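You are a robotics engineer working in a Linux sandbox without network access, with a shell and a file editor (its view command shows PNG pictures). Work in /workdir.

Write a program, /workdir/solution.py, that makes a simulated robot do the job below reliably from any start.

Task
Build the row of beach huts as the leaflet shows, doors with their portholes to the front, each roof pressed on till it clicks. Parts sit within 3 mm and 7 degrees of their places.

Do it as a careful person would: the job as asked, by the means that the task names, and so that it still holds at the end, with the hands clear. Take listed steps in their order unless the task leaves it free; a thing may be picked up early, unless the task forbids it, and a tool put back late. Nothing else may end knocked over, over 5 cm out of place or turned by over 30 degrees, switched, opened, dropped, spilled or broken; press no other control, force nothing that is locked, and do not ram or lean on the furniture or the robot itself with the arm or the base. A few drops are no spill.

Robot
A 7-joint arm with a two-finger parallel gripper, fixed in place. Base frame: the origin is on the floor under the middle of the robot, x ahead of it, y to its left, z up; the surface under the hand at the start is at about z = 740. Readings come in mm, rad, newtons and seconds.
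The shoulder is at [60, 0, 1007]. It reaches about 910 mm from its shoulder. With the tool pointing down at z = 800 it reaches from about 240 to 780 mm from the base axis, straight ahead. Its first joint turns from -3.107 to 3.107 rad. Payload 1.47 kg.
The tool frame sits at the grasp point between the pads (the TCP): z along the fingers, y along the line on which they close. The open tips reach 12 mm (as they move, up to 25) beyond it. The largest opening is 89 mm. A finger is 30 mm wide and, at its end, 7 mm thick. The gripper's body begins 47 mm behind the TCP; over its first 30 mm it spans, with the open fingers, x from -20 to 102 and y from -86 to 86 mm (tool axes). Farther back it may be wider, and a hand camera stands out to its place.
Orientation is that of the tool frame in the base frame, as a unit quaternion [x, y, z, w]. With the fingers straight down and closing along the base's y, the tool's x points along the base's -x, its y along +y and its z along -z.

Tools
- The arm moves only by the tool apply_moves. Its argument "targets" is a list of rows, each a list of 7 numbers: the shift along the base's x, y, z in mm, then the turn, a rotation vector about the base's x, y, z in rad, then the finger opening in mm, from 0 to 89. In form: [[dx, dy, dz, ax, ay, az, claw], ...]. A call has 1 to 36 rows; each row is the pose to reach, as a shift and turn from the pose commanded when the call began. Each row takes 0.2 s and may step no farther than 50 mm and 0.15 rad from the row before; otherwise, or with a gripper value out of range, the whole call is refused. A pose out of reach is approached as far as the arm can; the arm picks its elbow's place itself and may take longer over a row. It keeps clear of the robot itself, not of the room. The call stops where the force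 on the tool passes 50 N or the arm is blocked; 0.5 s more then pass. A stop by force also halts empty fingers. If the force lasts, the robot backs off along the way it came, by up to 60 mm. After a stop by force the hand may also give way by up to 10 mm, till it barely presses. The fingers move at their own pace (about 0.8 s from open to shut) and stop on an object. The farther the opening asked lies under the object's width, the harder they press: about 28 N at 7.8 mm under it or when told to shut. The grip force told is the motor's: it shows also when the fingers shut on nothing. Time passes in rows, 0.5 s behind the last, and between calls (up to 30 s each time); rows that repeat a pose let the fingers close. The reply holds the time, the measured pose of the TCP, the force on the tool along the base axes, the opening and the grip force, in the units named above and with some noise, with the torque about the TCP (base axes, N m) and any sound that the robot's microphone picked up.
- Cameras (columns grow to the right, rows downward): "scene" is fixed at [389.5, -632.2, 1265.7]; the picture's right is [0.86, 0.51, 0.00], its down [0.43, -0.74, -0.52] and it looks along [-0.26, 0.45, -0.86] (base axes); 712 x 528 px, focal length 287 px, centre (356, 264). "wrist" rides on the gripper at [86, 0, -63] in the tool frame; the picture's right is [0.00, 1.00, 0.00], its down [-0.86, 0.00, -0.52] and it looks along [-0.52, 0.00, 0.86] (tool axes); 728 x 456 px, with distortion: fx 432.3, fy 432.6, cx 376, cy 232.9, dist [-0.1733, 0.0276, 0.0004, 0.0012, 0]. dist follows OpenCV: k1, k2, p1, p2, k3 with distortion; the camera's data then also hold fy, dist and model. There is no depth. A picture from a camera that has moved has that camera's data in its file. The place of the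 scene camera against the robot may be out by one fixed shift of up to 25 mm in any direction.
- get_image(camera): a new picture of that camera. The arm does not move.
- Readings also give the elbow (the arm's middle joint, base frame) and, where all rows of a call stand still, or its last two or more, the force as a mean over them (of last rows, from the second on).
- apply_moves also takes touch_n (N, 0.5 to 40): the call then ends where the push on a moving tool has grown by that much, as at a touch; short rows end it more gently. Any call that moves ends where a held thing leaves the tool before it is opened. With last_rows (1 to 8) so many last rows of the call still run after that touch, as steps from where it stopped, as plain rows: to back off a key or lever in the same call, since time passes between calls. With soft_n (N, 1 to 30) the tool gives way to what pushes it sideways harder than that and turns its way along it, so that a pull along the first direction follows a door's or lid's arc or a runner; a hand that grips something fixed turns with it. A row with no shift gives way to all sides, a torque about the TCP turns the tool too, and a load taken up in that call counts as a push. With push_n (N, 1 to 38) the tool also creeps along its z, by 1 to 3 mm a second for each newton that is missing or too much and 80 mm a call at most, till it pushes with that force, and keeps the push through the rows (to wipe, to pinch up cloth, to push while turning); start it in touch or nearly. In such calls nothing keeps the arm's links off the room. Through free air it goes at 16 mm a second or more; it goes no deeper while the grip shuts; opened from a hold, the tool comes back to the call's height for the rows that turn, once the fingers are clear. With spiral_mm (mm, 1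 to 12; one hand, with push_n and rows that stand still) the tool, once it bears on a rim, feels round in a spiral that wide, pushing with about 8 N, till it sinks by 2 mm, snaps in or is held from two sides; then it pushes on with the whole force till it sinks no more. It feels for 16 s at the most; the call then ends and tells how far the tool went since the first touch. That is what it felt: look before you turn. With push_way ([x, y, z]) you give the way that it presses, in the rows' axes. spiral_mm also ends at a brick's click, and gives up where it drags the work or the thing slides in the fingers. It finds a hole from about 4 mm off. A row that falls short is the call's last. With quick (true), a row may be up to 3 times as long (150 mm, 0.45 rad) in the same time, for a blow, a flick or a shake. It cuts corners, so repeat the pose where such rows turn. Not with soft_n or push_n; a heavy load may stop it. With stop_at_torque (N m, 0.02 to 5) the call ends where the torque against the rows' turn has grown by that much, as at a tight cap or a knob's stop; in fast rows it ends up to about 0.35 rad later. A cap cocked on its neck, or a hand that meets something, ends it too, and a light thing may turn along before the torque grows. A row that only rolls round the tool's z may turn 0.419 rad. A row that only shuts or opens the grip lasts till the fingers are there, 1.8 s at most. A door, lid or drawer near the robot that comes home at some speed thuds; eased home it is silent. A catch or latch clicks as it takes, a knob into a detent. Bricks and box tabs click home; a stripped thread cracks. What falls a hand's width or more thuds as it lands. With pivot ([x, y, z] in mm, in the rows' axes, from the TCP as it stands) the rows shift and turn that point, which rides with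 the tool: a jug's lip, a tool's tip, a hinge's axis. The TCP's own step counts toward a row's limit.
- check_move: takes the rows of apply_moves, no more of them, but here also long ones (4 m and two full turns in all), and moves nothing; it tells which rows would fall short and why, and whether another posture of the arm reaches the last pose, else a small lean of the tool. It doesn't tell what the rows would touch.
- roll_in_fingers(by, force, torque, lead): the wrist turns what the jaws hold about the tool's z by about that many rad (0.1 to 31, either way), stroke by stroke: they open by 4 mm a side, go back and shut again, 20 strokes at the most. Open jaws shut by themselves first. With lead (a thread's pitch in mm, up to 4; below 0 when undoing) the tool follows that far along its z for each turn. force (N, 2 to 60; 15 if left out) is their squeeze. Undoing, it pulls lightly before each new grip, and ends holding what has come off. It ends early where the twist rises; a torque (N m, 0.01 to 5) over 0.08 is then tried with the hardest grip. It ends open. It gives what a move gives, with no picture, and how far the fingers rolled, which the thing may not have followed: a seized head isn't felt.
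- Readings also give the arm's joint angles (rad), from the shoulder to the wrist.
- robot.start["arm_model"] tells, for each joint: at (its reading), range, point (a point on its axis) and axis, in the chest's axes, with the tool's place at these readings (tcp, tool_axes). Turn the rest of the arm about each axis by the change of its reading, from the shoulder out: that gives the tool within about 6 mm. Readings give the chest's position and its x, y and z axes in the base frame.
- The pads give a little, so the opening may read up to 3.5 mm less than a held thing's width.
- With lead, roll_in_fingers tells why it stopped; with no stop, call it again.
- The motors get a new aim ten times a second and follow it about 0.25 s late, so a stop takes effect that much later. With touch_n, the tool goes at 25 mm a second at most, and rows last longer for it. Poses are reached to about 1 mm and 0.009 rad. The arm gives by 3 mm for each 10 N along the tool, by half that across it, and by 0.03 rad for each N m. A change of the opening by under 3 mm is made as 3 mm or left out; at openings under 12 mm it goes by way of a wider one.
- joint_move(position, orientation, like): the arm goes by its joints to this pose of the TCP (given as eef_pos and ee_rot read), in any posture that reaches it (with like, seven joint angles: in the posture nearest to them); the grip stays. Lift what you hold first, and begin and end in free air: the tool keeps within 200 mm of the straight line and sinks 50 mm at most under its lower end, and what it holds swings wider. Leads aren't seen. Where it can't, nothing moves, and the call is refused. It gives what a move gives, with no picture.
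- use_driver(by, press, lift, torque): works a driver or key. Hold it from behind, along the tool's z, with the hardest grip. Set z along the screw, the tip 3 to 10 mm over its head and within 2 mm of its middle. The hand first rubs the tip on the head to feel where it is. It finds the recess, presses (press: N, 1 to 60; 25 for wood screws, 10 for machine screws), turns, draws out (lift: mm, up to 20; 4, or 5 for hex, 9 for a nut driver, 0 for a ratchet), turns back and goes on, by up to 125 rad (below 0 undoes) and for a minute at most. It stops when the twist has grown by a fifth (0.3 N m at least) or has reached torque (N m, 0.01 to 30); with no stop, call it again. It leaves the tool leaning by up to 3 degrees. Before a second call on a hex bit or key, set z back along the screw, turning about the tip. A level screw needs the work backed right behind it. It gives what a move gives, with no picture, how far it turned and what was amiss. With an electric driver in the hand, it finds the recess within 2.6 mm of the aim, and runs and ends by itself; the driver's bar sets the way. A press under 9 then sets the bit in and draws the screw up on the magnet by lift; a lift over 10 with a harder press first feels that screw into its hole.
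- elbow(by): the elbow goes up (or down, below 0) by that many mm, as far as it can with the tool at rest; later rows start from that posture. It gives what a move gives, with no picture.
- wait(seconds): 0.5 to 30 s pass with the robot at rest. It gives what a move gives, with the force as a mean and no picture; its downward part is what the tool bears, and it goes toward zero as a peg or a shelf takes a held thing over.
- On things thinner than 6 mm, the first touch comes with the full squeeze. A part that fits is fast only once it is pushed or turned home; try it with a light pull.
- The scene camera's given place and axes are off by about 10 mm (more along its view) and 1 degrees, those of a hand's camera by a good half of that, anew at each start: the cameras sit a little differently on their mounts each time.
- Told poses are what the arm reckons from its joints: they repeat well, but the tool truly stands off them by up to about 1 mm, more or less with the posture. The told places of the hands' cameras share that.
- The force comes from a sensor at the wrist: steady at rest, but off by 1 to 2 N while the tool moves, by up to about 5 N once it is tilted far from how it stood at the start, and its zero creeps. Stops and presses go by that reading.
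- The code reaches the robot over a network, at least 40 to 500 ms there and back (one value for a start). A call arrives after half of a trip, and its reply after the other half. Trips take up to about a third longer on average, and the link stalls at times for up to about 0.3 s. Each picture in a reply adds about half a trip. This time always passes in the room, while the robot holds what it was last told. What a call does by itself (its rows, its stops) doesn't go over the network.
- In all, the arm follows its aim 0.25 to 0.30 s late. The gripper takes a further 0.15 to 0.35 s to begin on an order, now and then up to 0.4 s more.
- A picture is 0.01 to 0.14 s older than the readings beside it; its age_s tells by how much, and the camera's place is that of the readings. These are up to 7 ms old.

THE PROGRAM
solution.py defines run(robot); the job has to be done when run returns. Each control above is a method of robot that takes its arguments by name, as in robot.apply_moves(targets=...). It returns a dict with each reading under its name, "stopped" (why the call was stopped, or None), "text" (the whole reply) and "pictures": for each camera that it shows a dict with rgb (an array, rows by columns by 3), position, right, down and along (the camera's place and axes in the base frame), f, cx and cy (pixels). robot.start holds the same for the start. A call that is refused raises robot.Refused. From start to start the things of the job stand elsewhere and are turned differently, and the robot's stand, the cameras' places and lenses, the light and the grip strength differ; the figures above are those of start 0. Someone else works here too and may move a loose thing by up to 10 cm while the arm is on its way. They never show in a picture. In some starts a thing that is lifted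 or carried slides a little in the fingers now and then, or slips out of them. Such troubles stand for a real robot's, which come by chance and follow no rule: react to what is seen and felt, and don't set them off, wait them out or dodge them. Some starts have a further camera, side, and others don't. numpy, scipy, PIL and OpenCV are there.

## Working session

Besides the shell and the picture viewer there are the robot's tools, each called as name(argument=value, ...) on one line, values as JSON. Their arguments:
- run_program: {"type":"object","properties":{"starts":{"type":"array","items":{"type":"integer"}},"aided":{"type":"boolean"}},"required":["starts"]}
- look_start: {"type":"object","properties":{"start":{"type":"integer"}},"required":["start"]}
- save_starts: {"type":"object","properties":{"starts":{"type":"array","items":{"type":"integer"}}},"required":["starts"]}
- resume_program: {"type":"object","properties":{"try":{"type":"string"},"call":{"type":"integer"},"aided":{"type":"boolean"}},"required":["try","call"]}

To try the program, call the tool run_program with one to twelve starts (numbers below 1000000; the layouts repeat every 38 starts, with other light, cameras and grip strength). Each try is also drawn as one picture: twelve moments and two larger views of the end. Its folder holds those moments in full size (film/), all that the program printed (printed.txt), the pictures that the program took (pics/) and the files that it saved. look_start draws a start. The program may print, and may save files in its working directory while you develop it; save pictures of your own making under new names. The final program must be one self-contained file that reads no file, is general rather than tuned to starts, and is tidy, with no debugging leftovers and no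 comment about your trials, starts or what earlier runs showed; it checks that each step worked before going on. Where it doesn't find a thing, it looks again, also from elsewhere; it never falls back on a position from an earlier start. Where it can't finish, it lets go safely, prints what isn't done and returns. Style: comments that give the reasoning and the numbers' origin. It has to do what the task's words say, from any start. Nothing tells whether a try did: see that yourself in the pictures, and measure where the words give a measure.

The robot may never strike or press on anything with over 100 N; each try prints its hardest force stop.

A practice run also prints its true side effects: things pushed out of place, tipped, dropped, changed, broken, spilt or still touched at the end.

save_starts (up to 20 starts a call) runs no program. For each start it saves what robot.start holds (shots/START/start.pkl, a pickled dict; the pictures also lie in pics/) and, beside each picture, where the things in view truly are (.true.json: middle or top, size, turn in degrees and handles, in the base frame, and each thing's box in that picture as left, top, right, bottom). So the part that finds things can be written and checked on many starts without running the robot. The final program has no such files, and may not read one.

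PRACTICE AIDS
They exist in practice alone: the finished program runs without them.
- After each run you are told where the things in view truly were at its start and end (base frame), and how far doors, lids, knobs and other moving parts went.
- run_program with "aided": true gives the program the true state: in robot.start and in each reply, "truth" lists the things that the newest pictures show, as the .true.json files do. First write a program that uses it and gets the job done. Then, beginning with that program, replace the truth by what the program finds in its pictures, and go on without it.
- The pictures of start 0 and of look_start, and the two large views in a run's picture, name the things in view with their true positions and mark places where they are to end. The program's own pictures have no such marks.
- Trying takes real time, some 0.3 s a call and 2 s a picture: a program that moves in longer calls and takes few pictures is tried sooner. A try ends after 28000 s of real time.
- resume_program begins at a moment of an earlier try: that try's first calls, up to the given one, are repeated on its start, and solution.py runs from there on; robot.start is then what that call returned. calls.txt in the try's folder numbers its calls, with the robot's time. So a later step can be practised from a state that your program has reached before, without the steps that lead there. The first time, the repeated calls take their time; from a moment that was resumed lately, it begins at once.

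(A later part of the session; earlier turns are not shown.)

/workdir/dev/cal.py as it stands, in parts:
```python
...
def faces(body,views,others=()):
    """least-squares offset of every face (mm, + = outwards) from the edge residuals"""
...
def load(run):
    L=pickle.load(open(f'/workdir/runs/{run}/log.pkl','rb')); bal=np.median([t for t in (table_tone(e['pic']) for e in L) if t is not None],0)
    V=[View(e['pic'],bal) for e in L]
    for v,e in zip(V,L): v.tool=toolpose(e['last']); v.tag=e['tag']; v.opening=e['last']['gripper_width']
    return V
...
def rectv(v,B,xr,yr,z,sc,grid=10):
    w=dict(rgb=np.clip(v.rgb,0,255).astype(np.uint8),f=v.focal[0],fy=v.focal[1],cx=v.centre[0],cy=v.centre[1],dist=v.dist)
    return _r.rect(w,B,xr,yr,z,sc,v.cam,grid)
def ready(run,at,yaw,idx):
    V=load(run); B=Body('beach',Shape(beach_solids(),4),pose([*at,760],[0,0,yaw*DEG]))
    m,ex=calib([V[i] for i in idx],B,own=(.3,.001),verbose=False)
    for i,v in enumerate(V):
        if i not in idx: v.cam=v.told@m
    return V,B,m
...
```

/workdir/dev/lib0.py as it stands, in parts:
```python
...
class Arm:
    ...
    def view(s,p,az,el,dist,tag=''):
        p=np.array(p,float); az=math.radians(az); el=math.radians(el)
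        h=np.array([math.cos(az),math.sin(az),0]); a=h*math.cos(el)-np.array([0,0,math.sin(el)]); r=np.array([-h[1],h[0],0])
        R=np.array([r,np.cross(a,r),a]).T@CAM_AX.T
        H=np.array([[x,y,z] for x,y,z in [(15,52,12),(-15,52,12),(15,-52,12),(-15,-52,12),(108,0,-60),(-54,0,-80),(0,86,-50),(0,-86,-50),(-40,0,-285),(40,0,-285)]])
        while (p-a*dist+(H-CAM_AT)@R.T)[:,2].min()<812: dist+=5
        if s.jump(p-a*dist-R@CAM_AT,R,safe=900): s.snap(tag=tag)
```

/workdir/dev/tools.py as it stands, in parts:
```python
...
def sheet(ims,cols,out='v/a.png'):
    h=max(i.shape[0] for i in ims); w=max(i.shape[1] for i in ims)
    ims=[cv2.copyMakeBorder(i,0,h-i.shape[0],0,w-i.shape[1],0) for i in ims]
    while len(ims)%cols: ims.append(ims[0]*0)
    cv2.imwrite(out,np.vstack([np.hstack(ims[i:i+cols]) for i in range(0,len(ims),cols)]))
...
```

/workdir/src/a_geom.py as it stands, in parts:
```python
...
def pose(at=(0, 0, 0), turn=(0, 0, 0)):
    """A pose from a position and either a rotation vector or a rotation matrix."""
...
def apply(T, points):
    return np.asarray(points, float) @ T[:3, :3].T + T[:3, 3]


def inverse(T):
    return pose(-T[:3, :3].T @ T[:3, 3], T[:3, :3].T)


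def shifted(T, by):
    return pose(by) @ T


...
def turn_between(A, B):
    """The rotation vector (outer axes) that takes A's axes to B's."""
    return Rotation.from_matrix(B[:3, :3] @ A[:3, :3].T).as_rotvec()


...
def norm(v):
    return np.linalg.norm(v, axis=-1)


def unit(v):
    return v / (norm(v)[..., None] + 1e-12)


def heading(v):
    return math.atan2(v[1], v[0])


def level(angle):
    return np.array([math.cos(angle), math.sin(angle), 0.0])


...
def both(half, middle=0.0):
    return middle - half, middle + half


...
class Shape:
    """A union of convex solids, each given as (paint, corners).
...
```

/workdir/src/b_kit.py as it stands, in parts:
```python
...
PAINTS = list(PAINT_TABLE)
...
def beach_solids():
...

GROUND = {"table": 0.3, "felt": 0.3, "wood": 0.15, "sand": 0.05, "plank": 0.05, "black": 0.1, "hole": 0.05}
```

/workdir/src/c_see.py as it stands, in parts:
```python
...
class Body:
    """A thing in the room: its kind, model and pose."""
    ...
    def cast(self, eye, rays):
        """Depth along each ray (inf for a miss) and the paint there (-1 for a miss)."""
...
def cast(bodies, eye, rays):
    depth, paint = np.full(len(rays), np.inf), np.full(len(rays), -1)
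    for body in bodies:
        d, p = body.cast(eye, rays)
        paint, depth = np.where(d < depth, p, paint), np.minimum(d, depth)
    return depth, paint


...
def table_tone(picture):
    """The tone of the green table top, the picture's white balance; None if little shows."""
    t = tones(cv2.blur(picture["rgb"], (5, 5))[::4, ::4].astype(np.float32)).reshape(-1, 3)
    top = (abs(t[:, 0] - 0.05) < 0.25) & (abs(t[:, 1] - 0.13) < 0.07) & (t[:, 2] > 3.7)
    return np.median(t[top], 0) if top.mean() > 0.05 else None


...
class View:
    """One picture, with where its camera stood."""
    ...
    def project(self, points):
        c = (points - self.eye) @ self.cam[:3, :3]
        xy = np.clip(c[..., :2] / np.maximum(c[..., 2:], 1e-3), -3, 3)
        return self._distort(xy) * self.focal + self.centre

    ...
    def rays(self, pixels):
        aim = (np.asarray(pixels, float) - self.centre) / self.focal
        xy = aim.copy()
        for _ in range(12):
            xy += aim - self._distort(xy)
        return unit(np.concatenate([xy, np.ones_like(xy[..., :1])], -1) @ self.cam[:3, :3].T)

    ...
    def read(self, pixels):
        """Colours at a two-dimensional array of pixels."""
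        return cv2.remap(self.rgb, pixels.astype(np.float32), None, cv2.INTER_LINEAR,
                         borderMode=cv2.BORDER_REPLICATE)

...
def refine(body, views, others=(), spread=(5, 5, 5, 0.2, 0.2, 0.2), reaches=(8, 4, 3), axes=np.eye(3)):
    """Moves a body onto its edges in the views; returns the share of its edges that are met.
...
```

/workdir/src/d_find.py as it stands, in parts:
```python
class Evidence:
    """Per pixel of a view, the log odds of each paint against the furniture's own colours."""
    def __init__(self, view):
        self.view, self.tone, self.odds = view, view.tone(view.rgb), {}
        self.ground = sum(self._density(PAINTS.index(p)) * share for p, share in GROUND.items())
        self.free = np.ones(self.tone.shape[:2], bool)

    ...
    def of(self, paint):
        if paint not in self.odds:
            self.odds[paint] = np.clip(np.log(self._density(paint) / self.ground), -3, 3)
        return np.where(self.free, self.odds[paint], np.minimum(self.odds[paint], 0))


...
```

View /workdir/v/a.png

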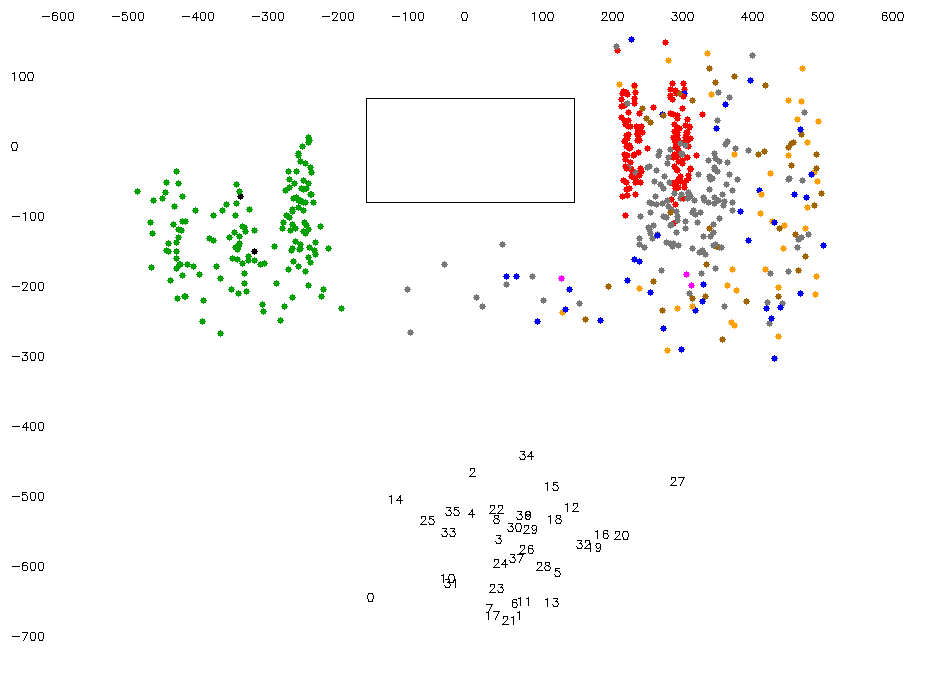

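```bash
cd /workdir; cat > /tmp/reach.py <<'E'
import json,glob,numpy as np,math
for s in range(38):
    T={}
    for f in glob.glob(f'shots/{s}/pics/*.true.json'):
        for t in json.load(open(f))['things']: T[(t['name'],tuple(t['centre']))]=t
    o=[(t['name'].replace('beach ','').replace('hut door','door'),round(math.hypot(t['centre'][0]-60,t['centre'][1]))) for t in T.values()]
    far=[x for x in o if x[1]>705 or x[1]<280]
    if far: print(s,far)
E
python3 /tmp/reach.py; cat dev/rect.py; cat > /tmp/r.py <<'E'
exec(open('/workdir/dev/cal.py').read())
V,B,m=ready('008_start32',(475,-348),-141,range(12))
ims=[rectv(V[i],B.T,(170,480),(-240,100),-12,2.2,20) for i in (48,49)]
sheet(ims,2)
E
python3 /tmp/r.py
```

```text
0 [('finial', 742), ('green door', 734)]
1 [('green door', 724)]
4 [('gull post', 721)]
6 [('finial', 722), ('gull post', 747)]
7 [('yellow hut', 720), ('green door', 712), ('gull post', 802)]
10 [('rowing boat', 782)]
11 [('rowing boat', 714)]
12 [('finial', 276)]
13 [('rowing boat', 736), ('gull post', 708)]
15 [('lifebuoy', 271)]
16 [('finial', 708)]
17 [('blue door', 716), ('green door', 746), ('finial', 721), ('parasol', 761)]
21 [('green door', 706), ('gull post', 789)]
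22 [('parasol', 773)]
23 [('green door', 706)]
24 [('finial', 784), ('rowing boat', 722)]
25 [('rowing boat', 777), ('parasol', 750)]
27 [('yellow hut', 710)]
29 [('rowing boat', 706)]
30 [('finial', 260)]
31 [('gull post', 753), ('parasol', 709)]
32 [('parasol', 709)]
33 [('finial', 737)]
34 [('finial', 247)]
35 [('parasol', 717)]
36 [('parasol', 707)]
37 [('parasol', 709)]
import sys,pickle,cv2,numpy as np,math
def proj(w,P,T=None):
    if T is None: C=np.array([w['right'],w['down'],w['along']]); o=np.array(w['position'])
    else: C=T[:3,:3].T; o=T[:3,3]
    c=(P-o)@C.T; x,y=c[...,0]/c[...,2],c[...,1]/c[...,2]; k1,k2,p1,p2,k3=w.get('dist',[0]*5); r=x*x+y*y; f=1+k1*r+k2*r*r
    return np.stack([(x*f+2*p1*x*y+p2*(r+2*x*x))*w['f']+w['cx'],(y*f+p1*(r+2*y*y)+2*p2*x*y)*w.get('fy',w['f'])+w['cy']],-1)
def rect(w,B,xr,yr,z,sc,T=None,grid=10):
    X,Y=np.meshgrid(np.arange(xr[0]*sc,xr[1]*sc)/sc,np.arange(yr[1]*sc,yr[0]*sc,-1)/sc)
    P=np.stack([X,Y,X*0+z],-1)@B[:3,:3].T+B[:3,3]; uv=proj(w,P,T).astype(np.float32)
    im=cv2.remap(w['rgb'][:,:,::-1].copy(),uv[...,0],uv[...,1],cv2.INTER_CUBIC); im=(255*np.clip(im/210.,0,1)**0.7).astype(np.uint8)
    o=im.copy()
    for x in range(math.ceil(xr[0]/grid)*grid,int(xr[1]),grid):
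        u=int(round((x-xr[0])*sc)); o[:,u]=(255,0,0); cv2.putText(im,str(x),(u+1,10),0,.35,(255,255,255)); cv2.putText(o,str(x),(u+1,10),0,.35,(255,255,255))
    for y in range(math.floor(yr[1]/grid)*grid,int(yr[0]),-grid):
        v=int(round((yr[1]-y)*sc)); o[v]=(255,0,0); cv2.putText(im,str(y),(1,v-1),0,.35,(255,255,255));cv2.putText(o,str(y),(1,v-1),0,.35,(255,255,255))
    return cv2.addWeighted(im,.7,o,.3,0)
```

View /workdir/v/a.png

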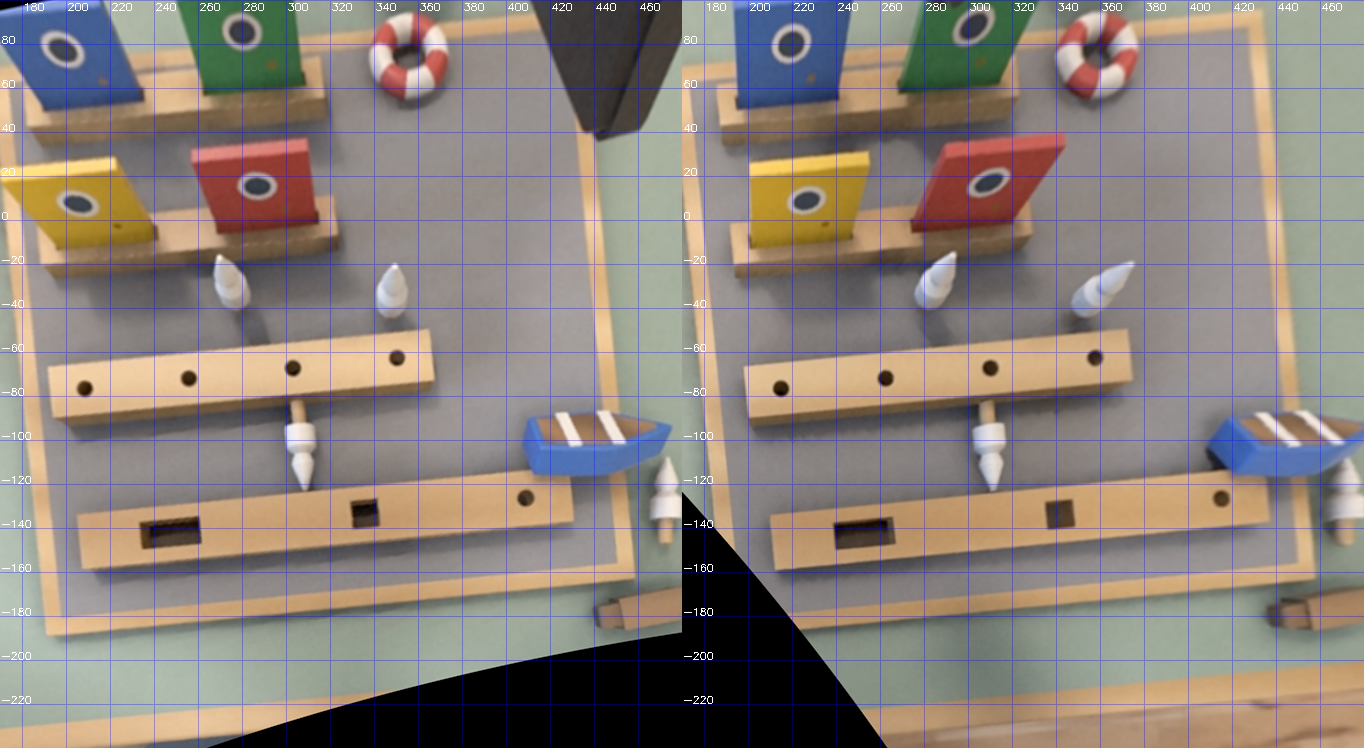

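```bash
cd /workdir; cat > /tmp/r.py <<'E'
exec(open('/workdir/dev/cal.py').read())
V,B,m=ready('008_start32',(475,-348),-141,range(12))
def tray(x,y): return [("wood",box(both(x),both(y),(-8,0))),("felt",box(both(x-7),both(y-7),(0,.05)))]
T=Body('t',Shape(tray(134.5,129.5),4),B.T@pose([311.5,-47,-12],[0,0,5.6*DEG]))
vs=V[20:44]+V[48:51]
print(refine(T,vs,[],reaches=(12,8,4,3)),T.T[:3,3]); faces(T,vs)
for n,(x,y,hx,hy,h) in dict(a=(-3,-92,112,12,10),f=(-25,-27,87,12,14),d1=(-51,39,68,10,10),d2=(-51,101,68,10,10)).items():
    R=Body('r',Shape([('wood',box(both(hx),both(hy),(0,h)))],3),T.T@pose([x,y,0]))
    met=refine(R,vs,[],reaches=(16,10,6,3),spread=(5,5,5,.001,.001,.001)); print(n,met,(inverse(T.T)@R.T)[:3,3]); faces(R,vs)
ims=[rectv(V[i],T.T,(-140,140),(-135,135),12,2.4,20) for i in (48,50)]
sheet(ims,2)
E
python3 /tmp/r.py
```

```text
0.39165805877697746 [ 204.49 -509.41  748.05]
0 wood:  x-134.5>-134.77 y-129.5>-129.98 z-8.0>-6.20 z0.0>-0.22 y129.5>129.56 x134.5>134.76
1 felt:  x-127.5>-127.15 y-122.5>-122.42 z-0.0>0.05 z0.1>0.19 y122.5>121.98 x127.5>127.28
a 0.4307221576201824 [ -6.96 -90.4    1.77]
0 wood:  y-12.0>-11.93 z-0.0>-0.86 z10.0>10.15 y12.0>11.90 x112.0>111.97
f 0.26291695714710733 [-27.94 -24.4    0.18]
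0 wood:  x-87.0>-87.02 y-12.0>-11.99 z-0.0>0.13 z14.0>13.90 y12.0>11.54 x87.0>86.88
d1 0.2168462513866467 [-53.09  40.66   1.38]
0 wood:  x-68.0>-67.83 y-10.0>-9.91 z-0.0>-0.46 z10.0>10.25 y10.0>9.37 x68.0>67.97
d2 0.19156270629309033 [-53.1  100.54   1.7 ]
0 wood:  x-68.0>-67.97 y-10.0>-9.81 z-0.0>-0.56 z10.0>10.18 y10.0>9.89 x68.0>67.98
```

View /workdir/v/a.png

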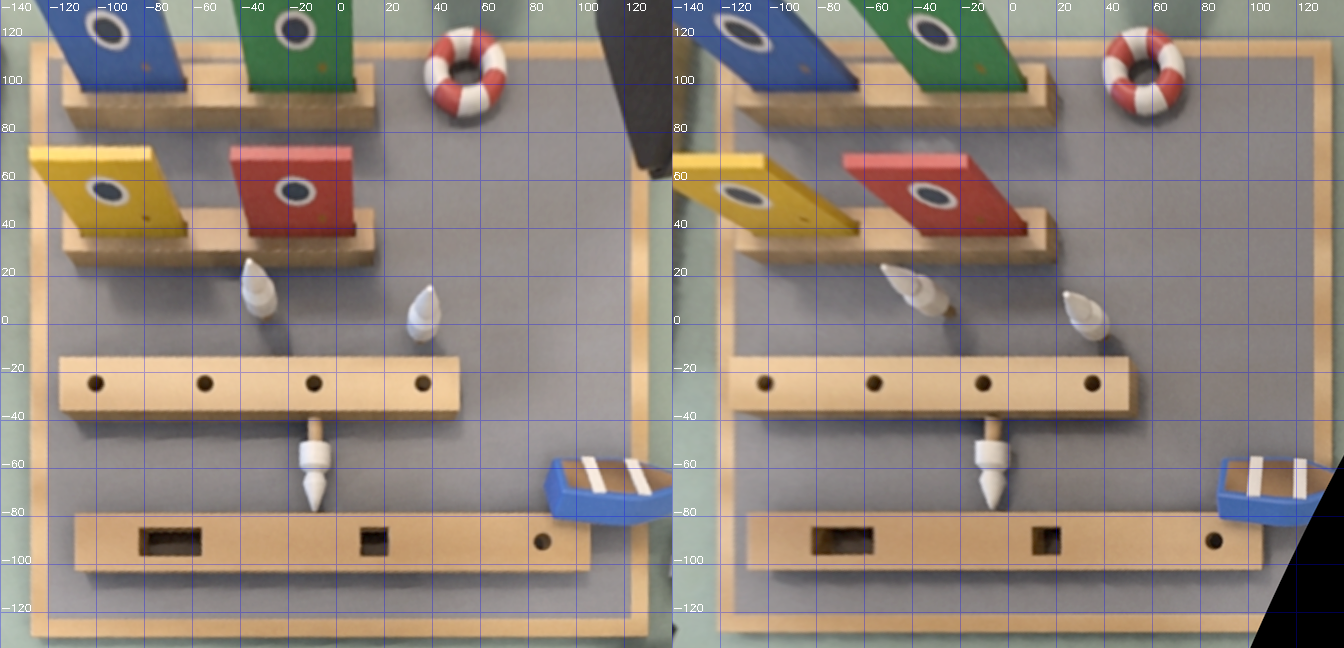

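```bash
cd /workdir; cat > /tmp/r.py <<'E'
exec(open('/workdir/dev/cal.py').read())
V,B,m=ready('008_start32',(475,-348),-141,range(12))
W,B2,m2=ready('008_start10',(391,-355),-130,range(3,10))
st=pickle.load(open('shots/32/start.pkl','rb')); S=View(st['pictures']['scene'],V[0].balance)
g=lambda v:(255*np.clip(v.rgb[:,:,::-1]/220,0,1)**.8).astype(np.uint8)
sheet([g(V[51]),g(W[45]),rectv(S,B.T,(-520,-160),(-200,80),-12,1.7,20),rectv(V[44],B.T,(-520,-160),(-200,80),-12,1.7,20)],2)
E
python3 /tmp/r.py
```

```text
(no output)
```

View /workdir/v/a.png

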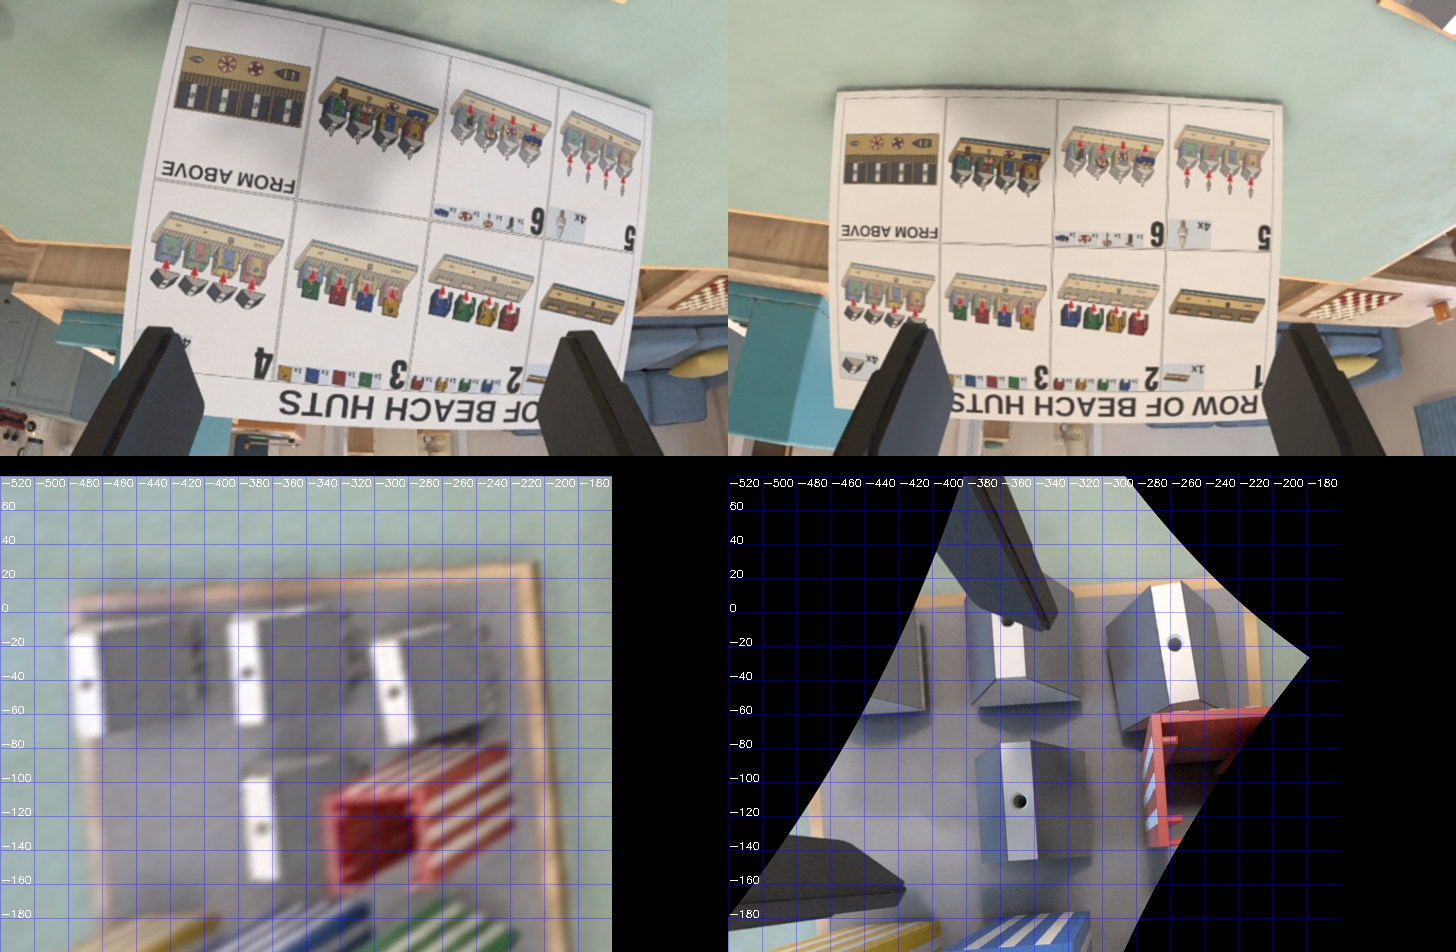

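```bash
cd /workdir
cat > src/e_arm.py <<'E'
# ----------------------------------------------------------------------------------------
# The arm: its joints, the room that it takes up, and its moves
# ----------------------------------------------------------------------------------------

# The wrist camera's nominal place on the tool, from the robot's description.
CAMERA = pose((86.3, 0, -63.3), Rotation.from_matrix(
    np.array([[0, 1, 0], [-0.856, 0, -0.517], [-0.517, 0, 0.856]]).T).as_matrix())
OPEN = 89.0

# A finger: its tip at the origin, the pad's face in the plane y = 0.
FINGER = Shape([("black", box(both(15), (0, 7), (-40, 0))),
                ("black", box(both(8), (0, 13.6), (-40, -8.3)))], 3.0)


def tip_reach(opening):
    """How far the finger tips stand beyond the TCP: the fingers swing on a parallel linkage."""
    return float(np.interp(opening, (14, 25, 40, 55, 70, 89), (25.2, 25.0, 24.1, 22.0, 18.9, 12.1)))


def finger_poses(opening):
    return [pose(turn=a * EZ) @ pose((0, opening / 2, tip_reach(opening))) for a in (0, math.pi)]


def balls(centres, radius):
    return np.c_[centres, np.full(len(centres), radius)]


def filled(xs, ys, zs, radius):
    """Balls that fill a block."""
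    spans = [np.linspace(a + 0.65 * radius, b - 0.65 * radius, math.ceil((b - a) / radius) - 1)
             for a, b in (xs, ys, zs)]
    return balls(box(*spans), radius)


def moved(T, solid):
    return np.c_[apply(T, solid[:, :3]), solid[:, 3]]


HAND_BODY = np.vstack([
    filled(both(21), both(51), (-100, -47), 12), filled(both(32), both(51), (-160, -90), 18),
    filled((-54, -25), both(16), (-113, -80), 10), filled((73, 108), both(14), (-100, -55), 10),
    filled((30, 108), both(16), (-165, -95), 14), balls(np.linspace(-165 * EZ, -280 * EZ, 7), 43)])


def hand_balls(opening):
    """The hand as rows of (x, y, z, radius) in the tool frame."""
    tip, elbow = tip_reach(opening), 48 + 0.36 * opening
    link = np.linspace((0, opening / 2 + 6, tip - 44), (0, elbow, tip - 64), 7)
    link = np.vstack([link, np.linspace(link[-1], (0, 45, -85), 5)])
    fingers = [balls(apply(T, FINGER.skin), 0) for T in finger_poses(opening)]
    return np.vstack([*fingers, balls(link, 10), balls(link * (1, -1, 1), 10), HAND_BODY])


def pointing_down(yaw):
    """Tool axes with the fingers straight down and the camera looking towards yaw."""
    return np.array([-level(yaw), level(yaw + math.pi / 2), -EZ]).T


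class Kinematics:
    """The joints as robot.start tells them."""

    def __init__(self, start):
        model = start["arm_model"]
        chest = pose(start["chest position"], np.array(start["chest axes"]).T)
        self.zero = np.array(model["at"])
        self.low, self.high = np.array(model["range"]).T
        self.points = apply(chest, model["point"])
        self.axes = unit(np.array(model["axis"]) @ chest[:3, :3].T)
        self.tool = chest @ pose(model["tcp"], Rotation.from_matrix(np.array(model["tool_axes"]).T).as_matrix())
        self.shoulder = self.points[0]

    def forward(self, q):
        """For rows of joint angles: the tool's poses, and each joint's point and axis."""
        T, points, axes = np.tile(np.eye(4), (len(q), 1, 1)), [], []
        for point, axis, angle in zip(self.points, self.axes, (q - self.zero).T[..., None, None]):
            points.append(T[:, :3, :3] @ point + T[:, :3, 3])
            axes.append(T[:, :3, :3] @ axis)
            K = np.cross(np.eye(3), axis)
            T[:, :3, :3] = T[:, :3, :3] @ (np.eye(3) + np.sin(angle) * K + (1 - np.cos(angle)) * (K @ K))
            T[:, :3, 3] = points[-1] - T[:, :3, :3] @ point
        return T @ self.tool, np.stack(points, 1), np.stack(axes, 1)

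    def solve(self, T, q):
        """Takes rows of joint angles to the pose T, with the third joint (the elbow's swivel) kept.

        Returns them with their least distance from a joint limit, below 0 where T isn't reached.
        """
        q, free = np.array(q, float), [0, 1, 3, 4, 5, 6]
        for _ in range(22):
            tool, points, axes = self.forward(q)
            miss = np.c_[(T[:3, 3] - tool[:, :3, 3]) / 300, Rotation.from_matrix(
                T[:3, :3] @ tool[:, :3, :3].transpose(0, 2, 1)).as_rotvec()]
            if norm(miss).max() < 1e-4:
                break
            J = np.concatenate([np.cross(axes, tool[:, None, :3, 3] - points) / 300, axes], 2)[:, free]
            step = np.linalg.solve(J @ J.transpose(0, 2, 1) + 1e-3 * np.eye(6), J @ miss[..., None])[..., 0]
            q[:, free] += step / np.maximum(1, abs(step).max(1) / 0.6)[:, None]
            q[:, 3] = np.clip(q[:, 3], 0.2, 2.85)    # neither folded flat nor stretched straight
        q = (q + math.pi) % (2 * math.pi) - math.pi
        return q, np.where(norm(miss) < 2e-3, np.minimum(q - self.low, self.high - q).min(1), -1)

    def postures(self, T):
        """Joint angles that reach T with room to spare, as (cost, angles), the plainest first."""
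        wrist = apply(T, -247 * EZ) - self.shoulder
        if norm(wrist) > 725:
            return []
        swivels = (0, 0.3, -0.3, 0.6, -0.6, 0.9, -0.9)
        wrists = [(0, 1.3)] + [(0, -0.8), (1.5, 1.2), (-1.5, 1.2)] * int(T[2, 2] > -0.8)
        q, margin = self.solve(T, [(heading(wrist) - 0.6 * s, 0.3, s, 1.3, roll, bend, 0)
                                   for s in swivels for roll, bend in wrists])
        cost = abs(q[:, 2]) + 0.2 * abs(q[:, 4]) + 6 * np.maximum(0, 0.35 - margin)
        return [(cost[i], q[i]) for i in cost.argsort() if margin[i] > 0.1]

    def forearm(self, q):
        """Balls round the links from the elbow to the wrist."""
        points = self.forward(q[None])[1][0]
        return balls(np.vstack([np.linspace(points[3], points[5], 9),
                                np.linspace(points[5], points[6], 4)]), 58)


class Arm:
    """The robot's controls, with the newest readings kept."""

    def __init__(self, robot):
        self.robot, self.kinematics = robot, Kinematics(robot.start)
        self.claw = OPEN
        self.mount = np.eye(4)    # from the wrist camera's told place to its true one
        self._note(robot.start)

    def _note(self, reply):
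        self.T = pose(reply["eef_pos"], Rotation.from_quat(reply["ee_rot"]).as_matrix())
        self.joints = np.array(reply["joint angles"])
        self.opening, self.force = reply["gripper_width"], np.array(reply["force"])
        self.reply = reply
        return reply

    def rows(self, steps, **options):
        """Runs rows of (shift, turn); tells why the call was stopped, or None."""
        targets = [[*map(float, step), float(self.claw)] for step in steps]
        return self._note(self.robot.apply_moves(targets=targets, **options))["stopped"]

    def line(self, T, pace=35.0, **options):
        """Goes straight to T, by pace mm a row; tells why it was stopped, or None."""
        while True:
            step = np.r_[T[:3, 3] - self.T[:3, 3], turn_between(self.T, T)]
            count = math.ceil(max(norm(step[:3]) / pace, norm(step[3:]) / 0.13, 1))
            stopped = self.rows([step * (i + 1) / count for i in range(min(count, 36))], **options)
            if stopped or count <= 36:
                return stopped

    def shift(self, by, pace=35.0, **options):
        return self.line(shifted(self.T, by), pace, **options)

    def jump(self, T, q):
        """Goes to T by the joints; tells whether it got there."""
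        try:
            self._note(self.robot.joint_move(
                position=T[:3, 3].tolist(), like=q.tolist(),
                orientation=Rotation.from_matrix(T[:3, :3]).as_quat().tolist()))
        except self.robot.Refused:
            return False
        return norm(self.T[:3, 3] - T[:3, 3]) < 5

    def grip(self, claw):
        self.claw = float(np.clip(claw, 0, OPEN))
        self.rows(np.zeros((2, 6)))

    def picture(self):
        return self.robot.get_image(camera="wrist")["pictures"]["wrist"]
E
python3 - <<'E'
import re
s=open('/workdir/src/b_kit.py').read()
s=s.replace('''
GROUND =''','''

def tray_solids(length, width):
    return [("wood", box(both(length / 2), both(width / 2), (-8, 0))),
            ("felt", box(both(length / 2 - 7.4), both(width / 2 - 7.4), (0, 0.05)))]


def rack_solids():
    return [("wood", box((-109, 105), both(12, -90.5), (0, 12))),
            ("wood", box((-115, 51), both(12, -24.5), (0, 14))),
            *(("wood", box((-114.5, 15.5), both(10, y), (0, 12))) for y in (40.5, 100.5))]


GROUND =''')
open('/workdir/src/b_kit.py','w').write(s)
E
cat >> src/d_find.py <<'E'



def seen_from_above(evidence, paint, points):
    """The log odds of a paint at points, summed over the views, and how many views show each."""
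    total, count = np.zeros((2, *points.shape[:2]), np.float32)
    for e in evidence:
        pixels = e.view.project(points).astype(np.float32)
        shows = cv2.remap(e.clear.astype(np.uint8), pixels, None, cv2.INTER_NEAREST) > 0
        total += shows * cv2.remap(e.of(paint), pixels, None, cv2.INTER_LINEAR)
        count += shows
    return total, count


def locate_flat(model, evidence, centre, reach, cell, yaws):
    """Where a flat thing lies on the table, roughly: its plan is slid over the views' colours."""
    def grid(half):
        steps = np.arange(-round(half / cell), round(half / cell) + 1) * float(cell)
        return box(steps, steps, [0]).reshape(len(steps), -1, 3)

    shape, rim = model.shape, 30    # mm of green table all round tell it from the wooden floor
    ground, spots = grid(reach) + centre, grid(shape.radius + rim)
    _, face = shape.cast(1e4 * EZ, unit(spots.reshape(-1, 3) - 1e4 * EZ))
    plan = np.where(face < 0, -1, shape.paint[face]).reshape(spots.shape[:2])
    near = cv2.dilate((plan >= 0).astype(np.uint8), np.ones((2 * round(rim / cell) + 1,) * 2)) > 0
    plan[near & (plan < 0)] = PAINTS.index("table")
    odds = {}
    for paint in np.unique(plan[plan >= 0]):
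        total, count = seen_from_above(evidence, paint, ground)
        odds[paint] = total / np.maximum(count, 1)
    best = (-np.inf, None)
    for yaw in yaws:
        spin = cv2.getRotationMatrix2D(((len(plan) - 1) / 2,) * 2, yaw / DEG, 1)
        score = sum(cv2.filter2D(o, -1, cv2.warpAffine((plan == p).astype(np.float32), spin, plan.shape),
                                 borderType=cv2.BORDER_CONSTANT) for p, o in odds.items())
        if score.max() > best[0]:
            best = score.max(), pose(ground.reshape(-1, 3)[score.argmax()], yaw * EZ)
    return model.at(best[1]), best[0] / (plan >= 0).sum()
E
sed -i 's/        self.free = np.ones(self.tone.shape\[:2\], bool)/        self.free, self.clear = np.ones((2, *self.tone.shape[:2]), bool)/' src/d_find.py
cat > /tmp/b.py <<'E'
exec(open('/workdir/dev/tools.py').read())
import json,time
M=Body('beach',Shape(beach_solids(),4),np.eye(4))
for s in range(38):
    st=pickle.load(open(f'shots/{s}/start.pkl','rb')); b=[t for t in json.load(open(f'shots/{s}/pics/000_scene.true.json'))['things'] if t['name']=='model beach'][0]
    o=f'{s}'; E=[]
    for n,p in st['pictures'].items():
        bal=table_tone(p)
        if bal is None: o+=f' | {n} nobal'; continue
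        E.append(Evidence(View(p,bal)))
    t=time.time()
    for e in [[x] for x in E[:2]]+[E]:
        B,sc=locate_flat(M,e,np.array([300,0,760.]),900,10,np.arange(36)*10*DEG)
        o+=f" | {norm(B.T[:2,3]-b['centre'][:2]):4.0f} {(heading(B.T[:3,0])/DEG-b['yaw']+180)%360-180:4.0f} {sc:.2f}"
    print(o,round(time.time()-t,1))
E
python3 /tmp/b.py
```

```text
0 |    5   -4 1.03 |    5   -4 1.15 |    5   -4 1.05 1.3
1 |   13    5 1.21 |    1   -5 1.12 |    1   -5 0.79 1.3
2 |   10   -1 1.17 |    4   -1 1.34 |    4   -1 1.19 1.2
3 |   13   -2 1.08 |   17   -2 0.61 |    5   -2 1.06 1.2
4 |   35   -5 1.10 |   13    5 0.57 |   22    5 0.84 1.3
5 |   14    2 1.29 |   12    2 0.85 |   14    2 0.93 1.3
6 | side nobal |   11   -4 0.95 |   11   -4 0.99 |   11   -4 0.98 1.3
7 |   19   -2 1.21 |    4   -2 1.36 |    4   -2 0.83 1.3
8 | side nobal |   25   -3 1.00 |   11   -3 0.87 |   19   -3 0.85 1.2
9 | side nobal |   33   -3 0.99 |   18   -3 0.55 |    8   -3 0.37 1.1
10 |    5    0 1.37 |    5    0 1.43 |    5    0 1.15 1.2
11 | side nobal |   35    1 0.98 |    7    1 1.00 |   14    1 0.54 1.2
12 |   13   -1 1.08 |    9   -1 0.90 |    4   -1 0.26 1.3
13 | side nobal |    8   -1 1.07 |    5   -1 1.29 |    5   -1 1.18 1.2
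14 |   50   -3 0.79 |    1   -3 0.76 |   21    7 0.34 1.3
15 |   19   -3 0.83 |    4   -3 0.83 |   22   -3 0.60 1.3
16 | side nobal |   16    3 1.15 |   14    3 1.06 |   16    3 1.08 1.2
17 | side nobal |    5   -3 1.11 |   18   -3 1.04 |    5   -3 1.08 1.4
18 |   17   -3 1.24 |    8   -3 1.22 |   17   -3 0.66 1.3
19 |   72    2 0.65 |   11    2 1.24 |    6    2 0.31 1.3
20 | side nobal |    9   -4 0.79 |   11   -4 0.97 |   11   -4 0.84 1.2
21 | side nobal |   14    1 1.08 |    9    1 1.16 |    9    1 1.03 1.2
22 | side nobal |   19   -3 0.75 |    9   -3 1.19 |   10   -3 0.80 1.2
23 |   26   -2 1.14 |    9   -2 0.92 |   16   -2 0.82 1.2
24 |   20   -1 1.02 |   14   -1 0.92 |   19   -1 0.68 1.2
25 |   11   -3 1.01 |   12   -3 1.10 |   11   -3 0.93 1.1
26 |   17    1 1.04 |    4    1 0.66 |    4    1 0.68 1.2
27 |   46    3 1.10 |   16    3 1.25 |   26    3 0.70 1.2
28 |   11   -5 1.10 |    9   -5 1.18 |    2   -5 1.10 1.2
29 |   18    3 1.12 |    3    3 1.25 |    8    3 0.99 1.2
30 |   29   -4 1.13 |    6   -4 1.13 |   15   -4 0.89 1.3
31 |   21   -3 1.24 |    5   -3 1.05 |    7   -3 0.93 1.4
32 |   13    1 1.28 |    5    1 1.18 |    5    1 1.19 1.3
33 |   33    1 1.25 |   11    1 1.28 |   24    1 0.88 1.2
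34 |   30   -1 0.78 |    3   -1 1.04 |   16   -1 0.64 1.3
35 |   16   -0 1.12 |    8   -0 1.17 |    8   -0 0.80 1.5
36 |   28   -3 1.25 |   11   -3 1.08 |    8   -3 0.67 1.3
37 |   10   -4 1.00 |    5   -4 1.03 |    5   -4 0.74 1.2
```

```bash
cd /workdir; cat > /tmp/r.py <<'E'
exec(open('/workdir/dev/cal.py').read())
V,B,m=ready('008_start32',(475,-348),-141,range(12))
W,B2,m2=ready('008_start10',(391,-355),-130,range(3,10))
for v,px,BB,vs in ((W[45],[(554,102),(109,92),(104,407),(543,422)],B2,[W[45],W[3],W[4],W[5]]),(V[51],[(652,107),(179,0),(118,395),(617,432)],B,[V[51]]+V[:7])):
    r=v.rays(np.array(px,float))@v.cam[:3,:3]; xy=r[:,:2]/r[:,2:]
    obj=np.array([(-210,0,0),(210,0,0),(210,0,297),(-210,0,297)],float)
    ok,rv,tv=cv2.solvePnP(obj,xy,np.eye(3),None,flags=cv2.SOLVEPNP_SQPNP); T=v.cam@pose(tv.ravel(),rv.ravel())
    L=Body('l',Shape([('white',box(both(210),(0,3),(0,297)))],6),T)
    print(T[:3,3],Rotation.from_matrix(T[:3,:3]).as_euler('xyz',True))
    print(refine(L,vs,reaches=(16,8,4,3),spread=(20,20,20,.1,.1,.1))); faces(L,vs)
    print(L.T[:3,3],Rotation.from_matrix(L.T[:3,:3]).as_euler('xyz',True),(inverse(BB.T)@L.T)[:3,3])
F=L.T@pose(turn=90*DEG*EX)
sheet([rectv(v,F,(-220,220),(-10,305),0,2.6,20)],1)
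E
python3 /tmp/r.py
```

```text
[ 577.58 -604.27  750.19] [ -28.91    0.47 -122.03]
0.4585916752228927
0 white:  z-0.0>0.01
[ 578.09 -603.56  750.07] [ -30.26    0.76 -122.4 ] [ 73.19 302.26 -12.08]
[ 601.4  -442.69  744.44] [ -28.93    1.48 -143.62]
0.4136735070877822
0 white:  z-0.0>-0.05 z297.0>297.17 x210.0>209.98
[ 603.11 -436.36  745.91] [ -28.84   -0.24 -146.14] [-43.14 150.28 -13.  ]
```

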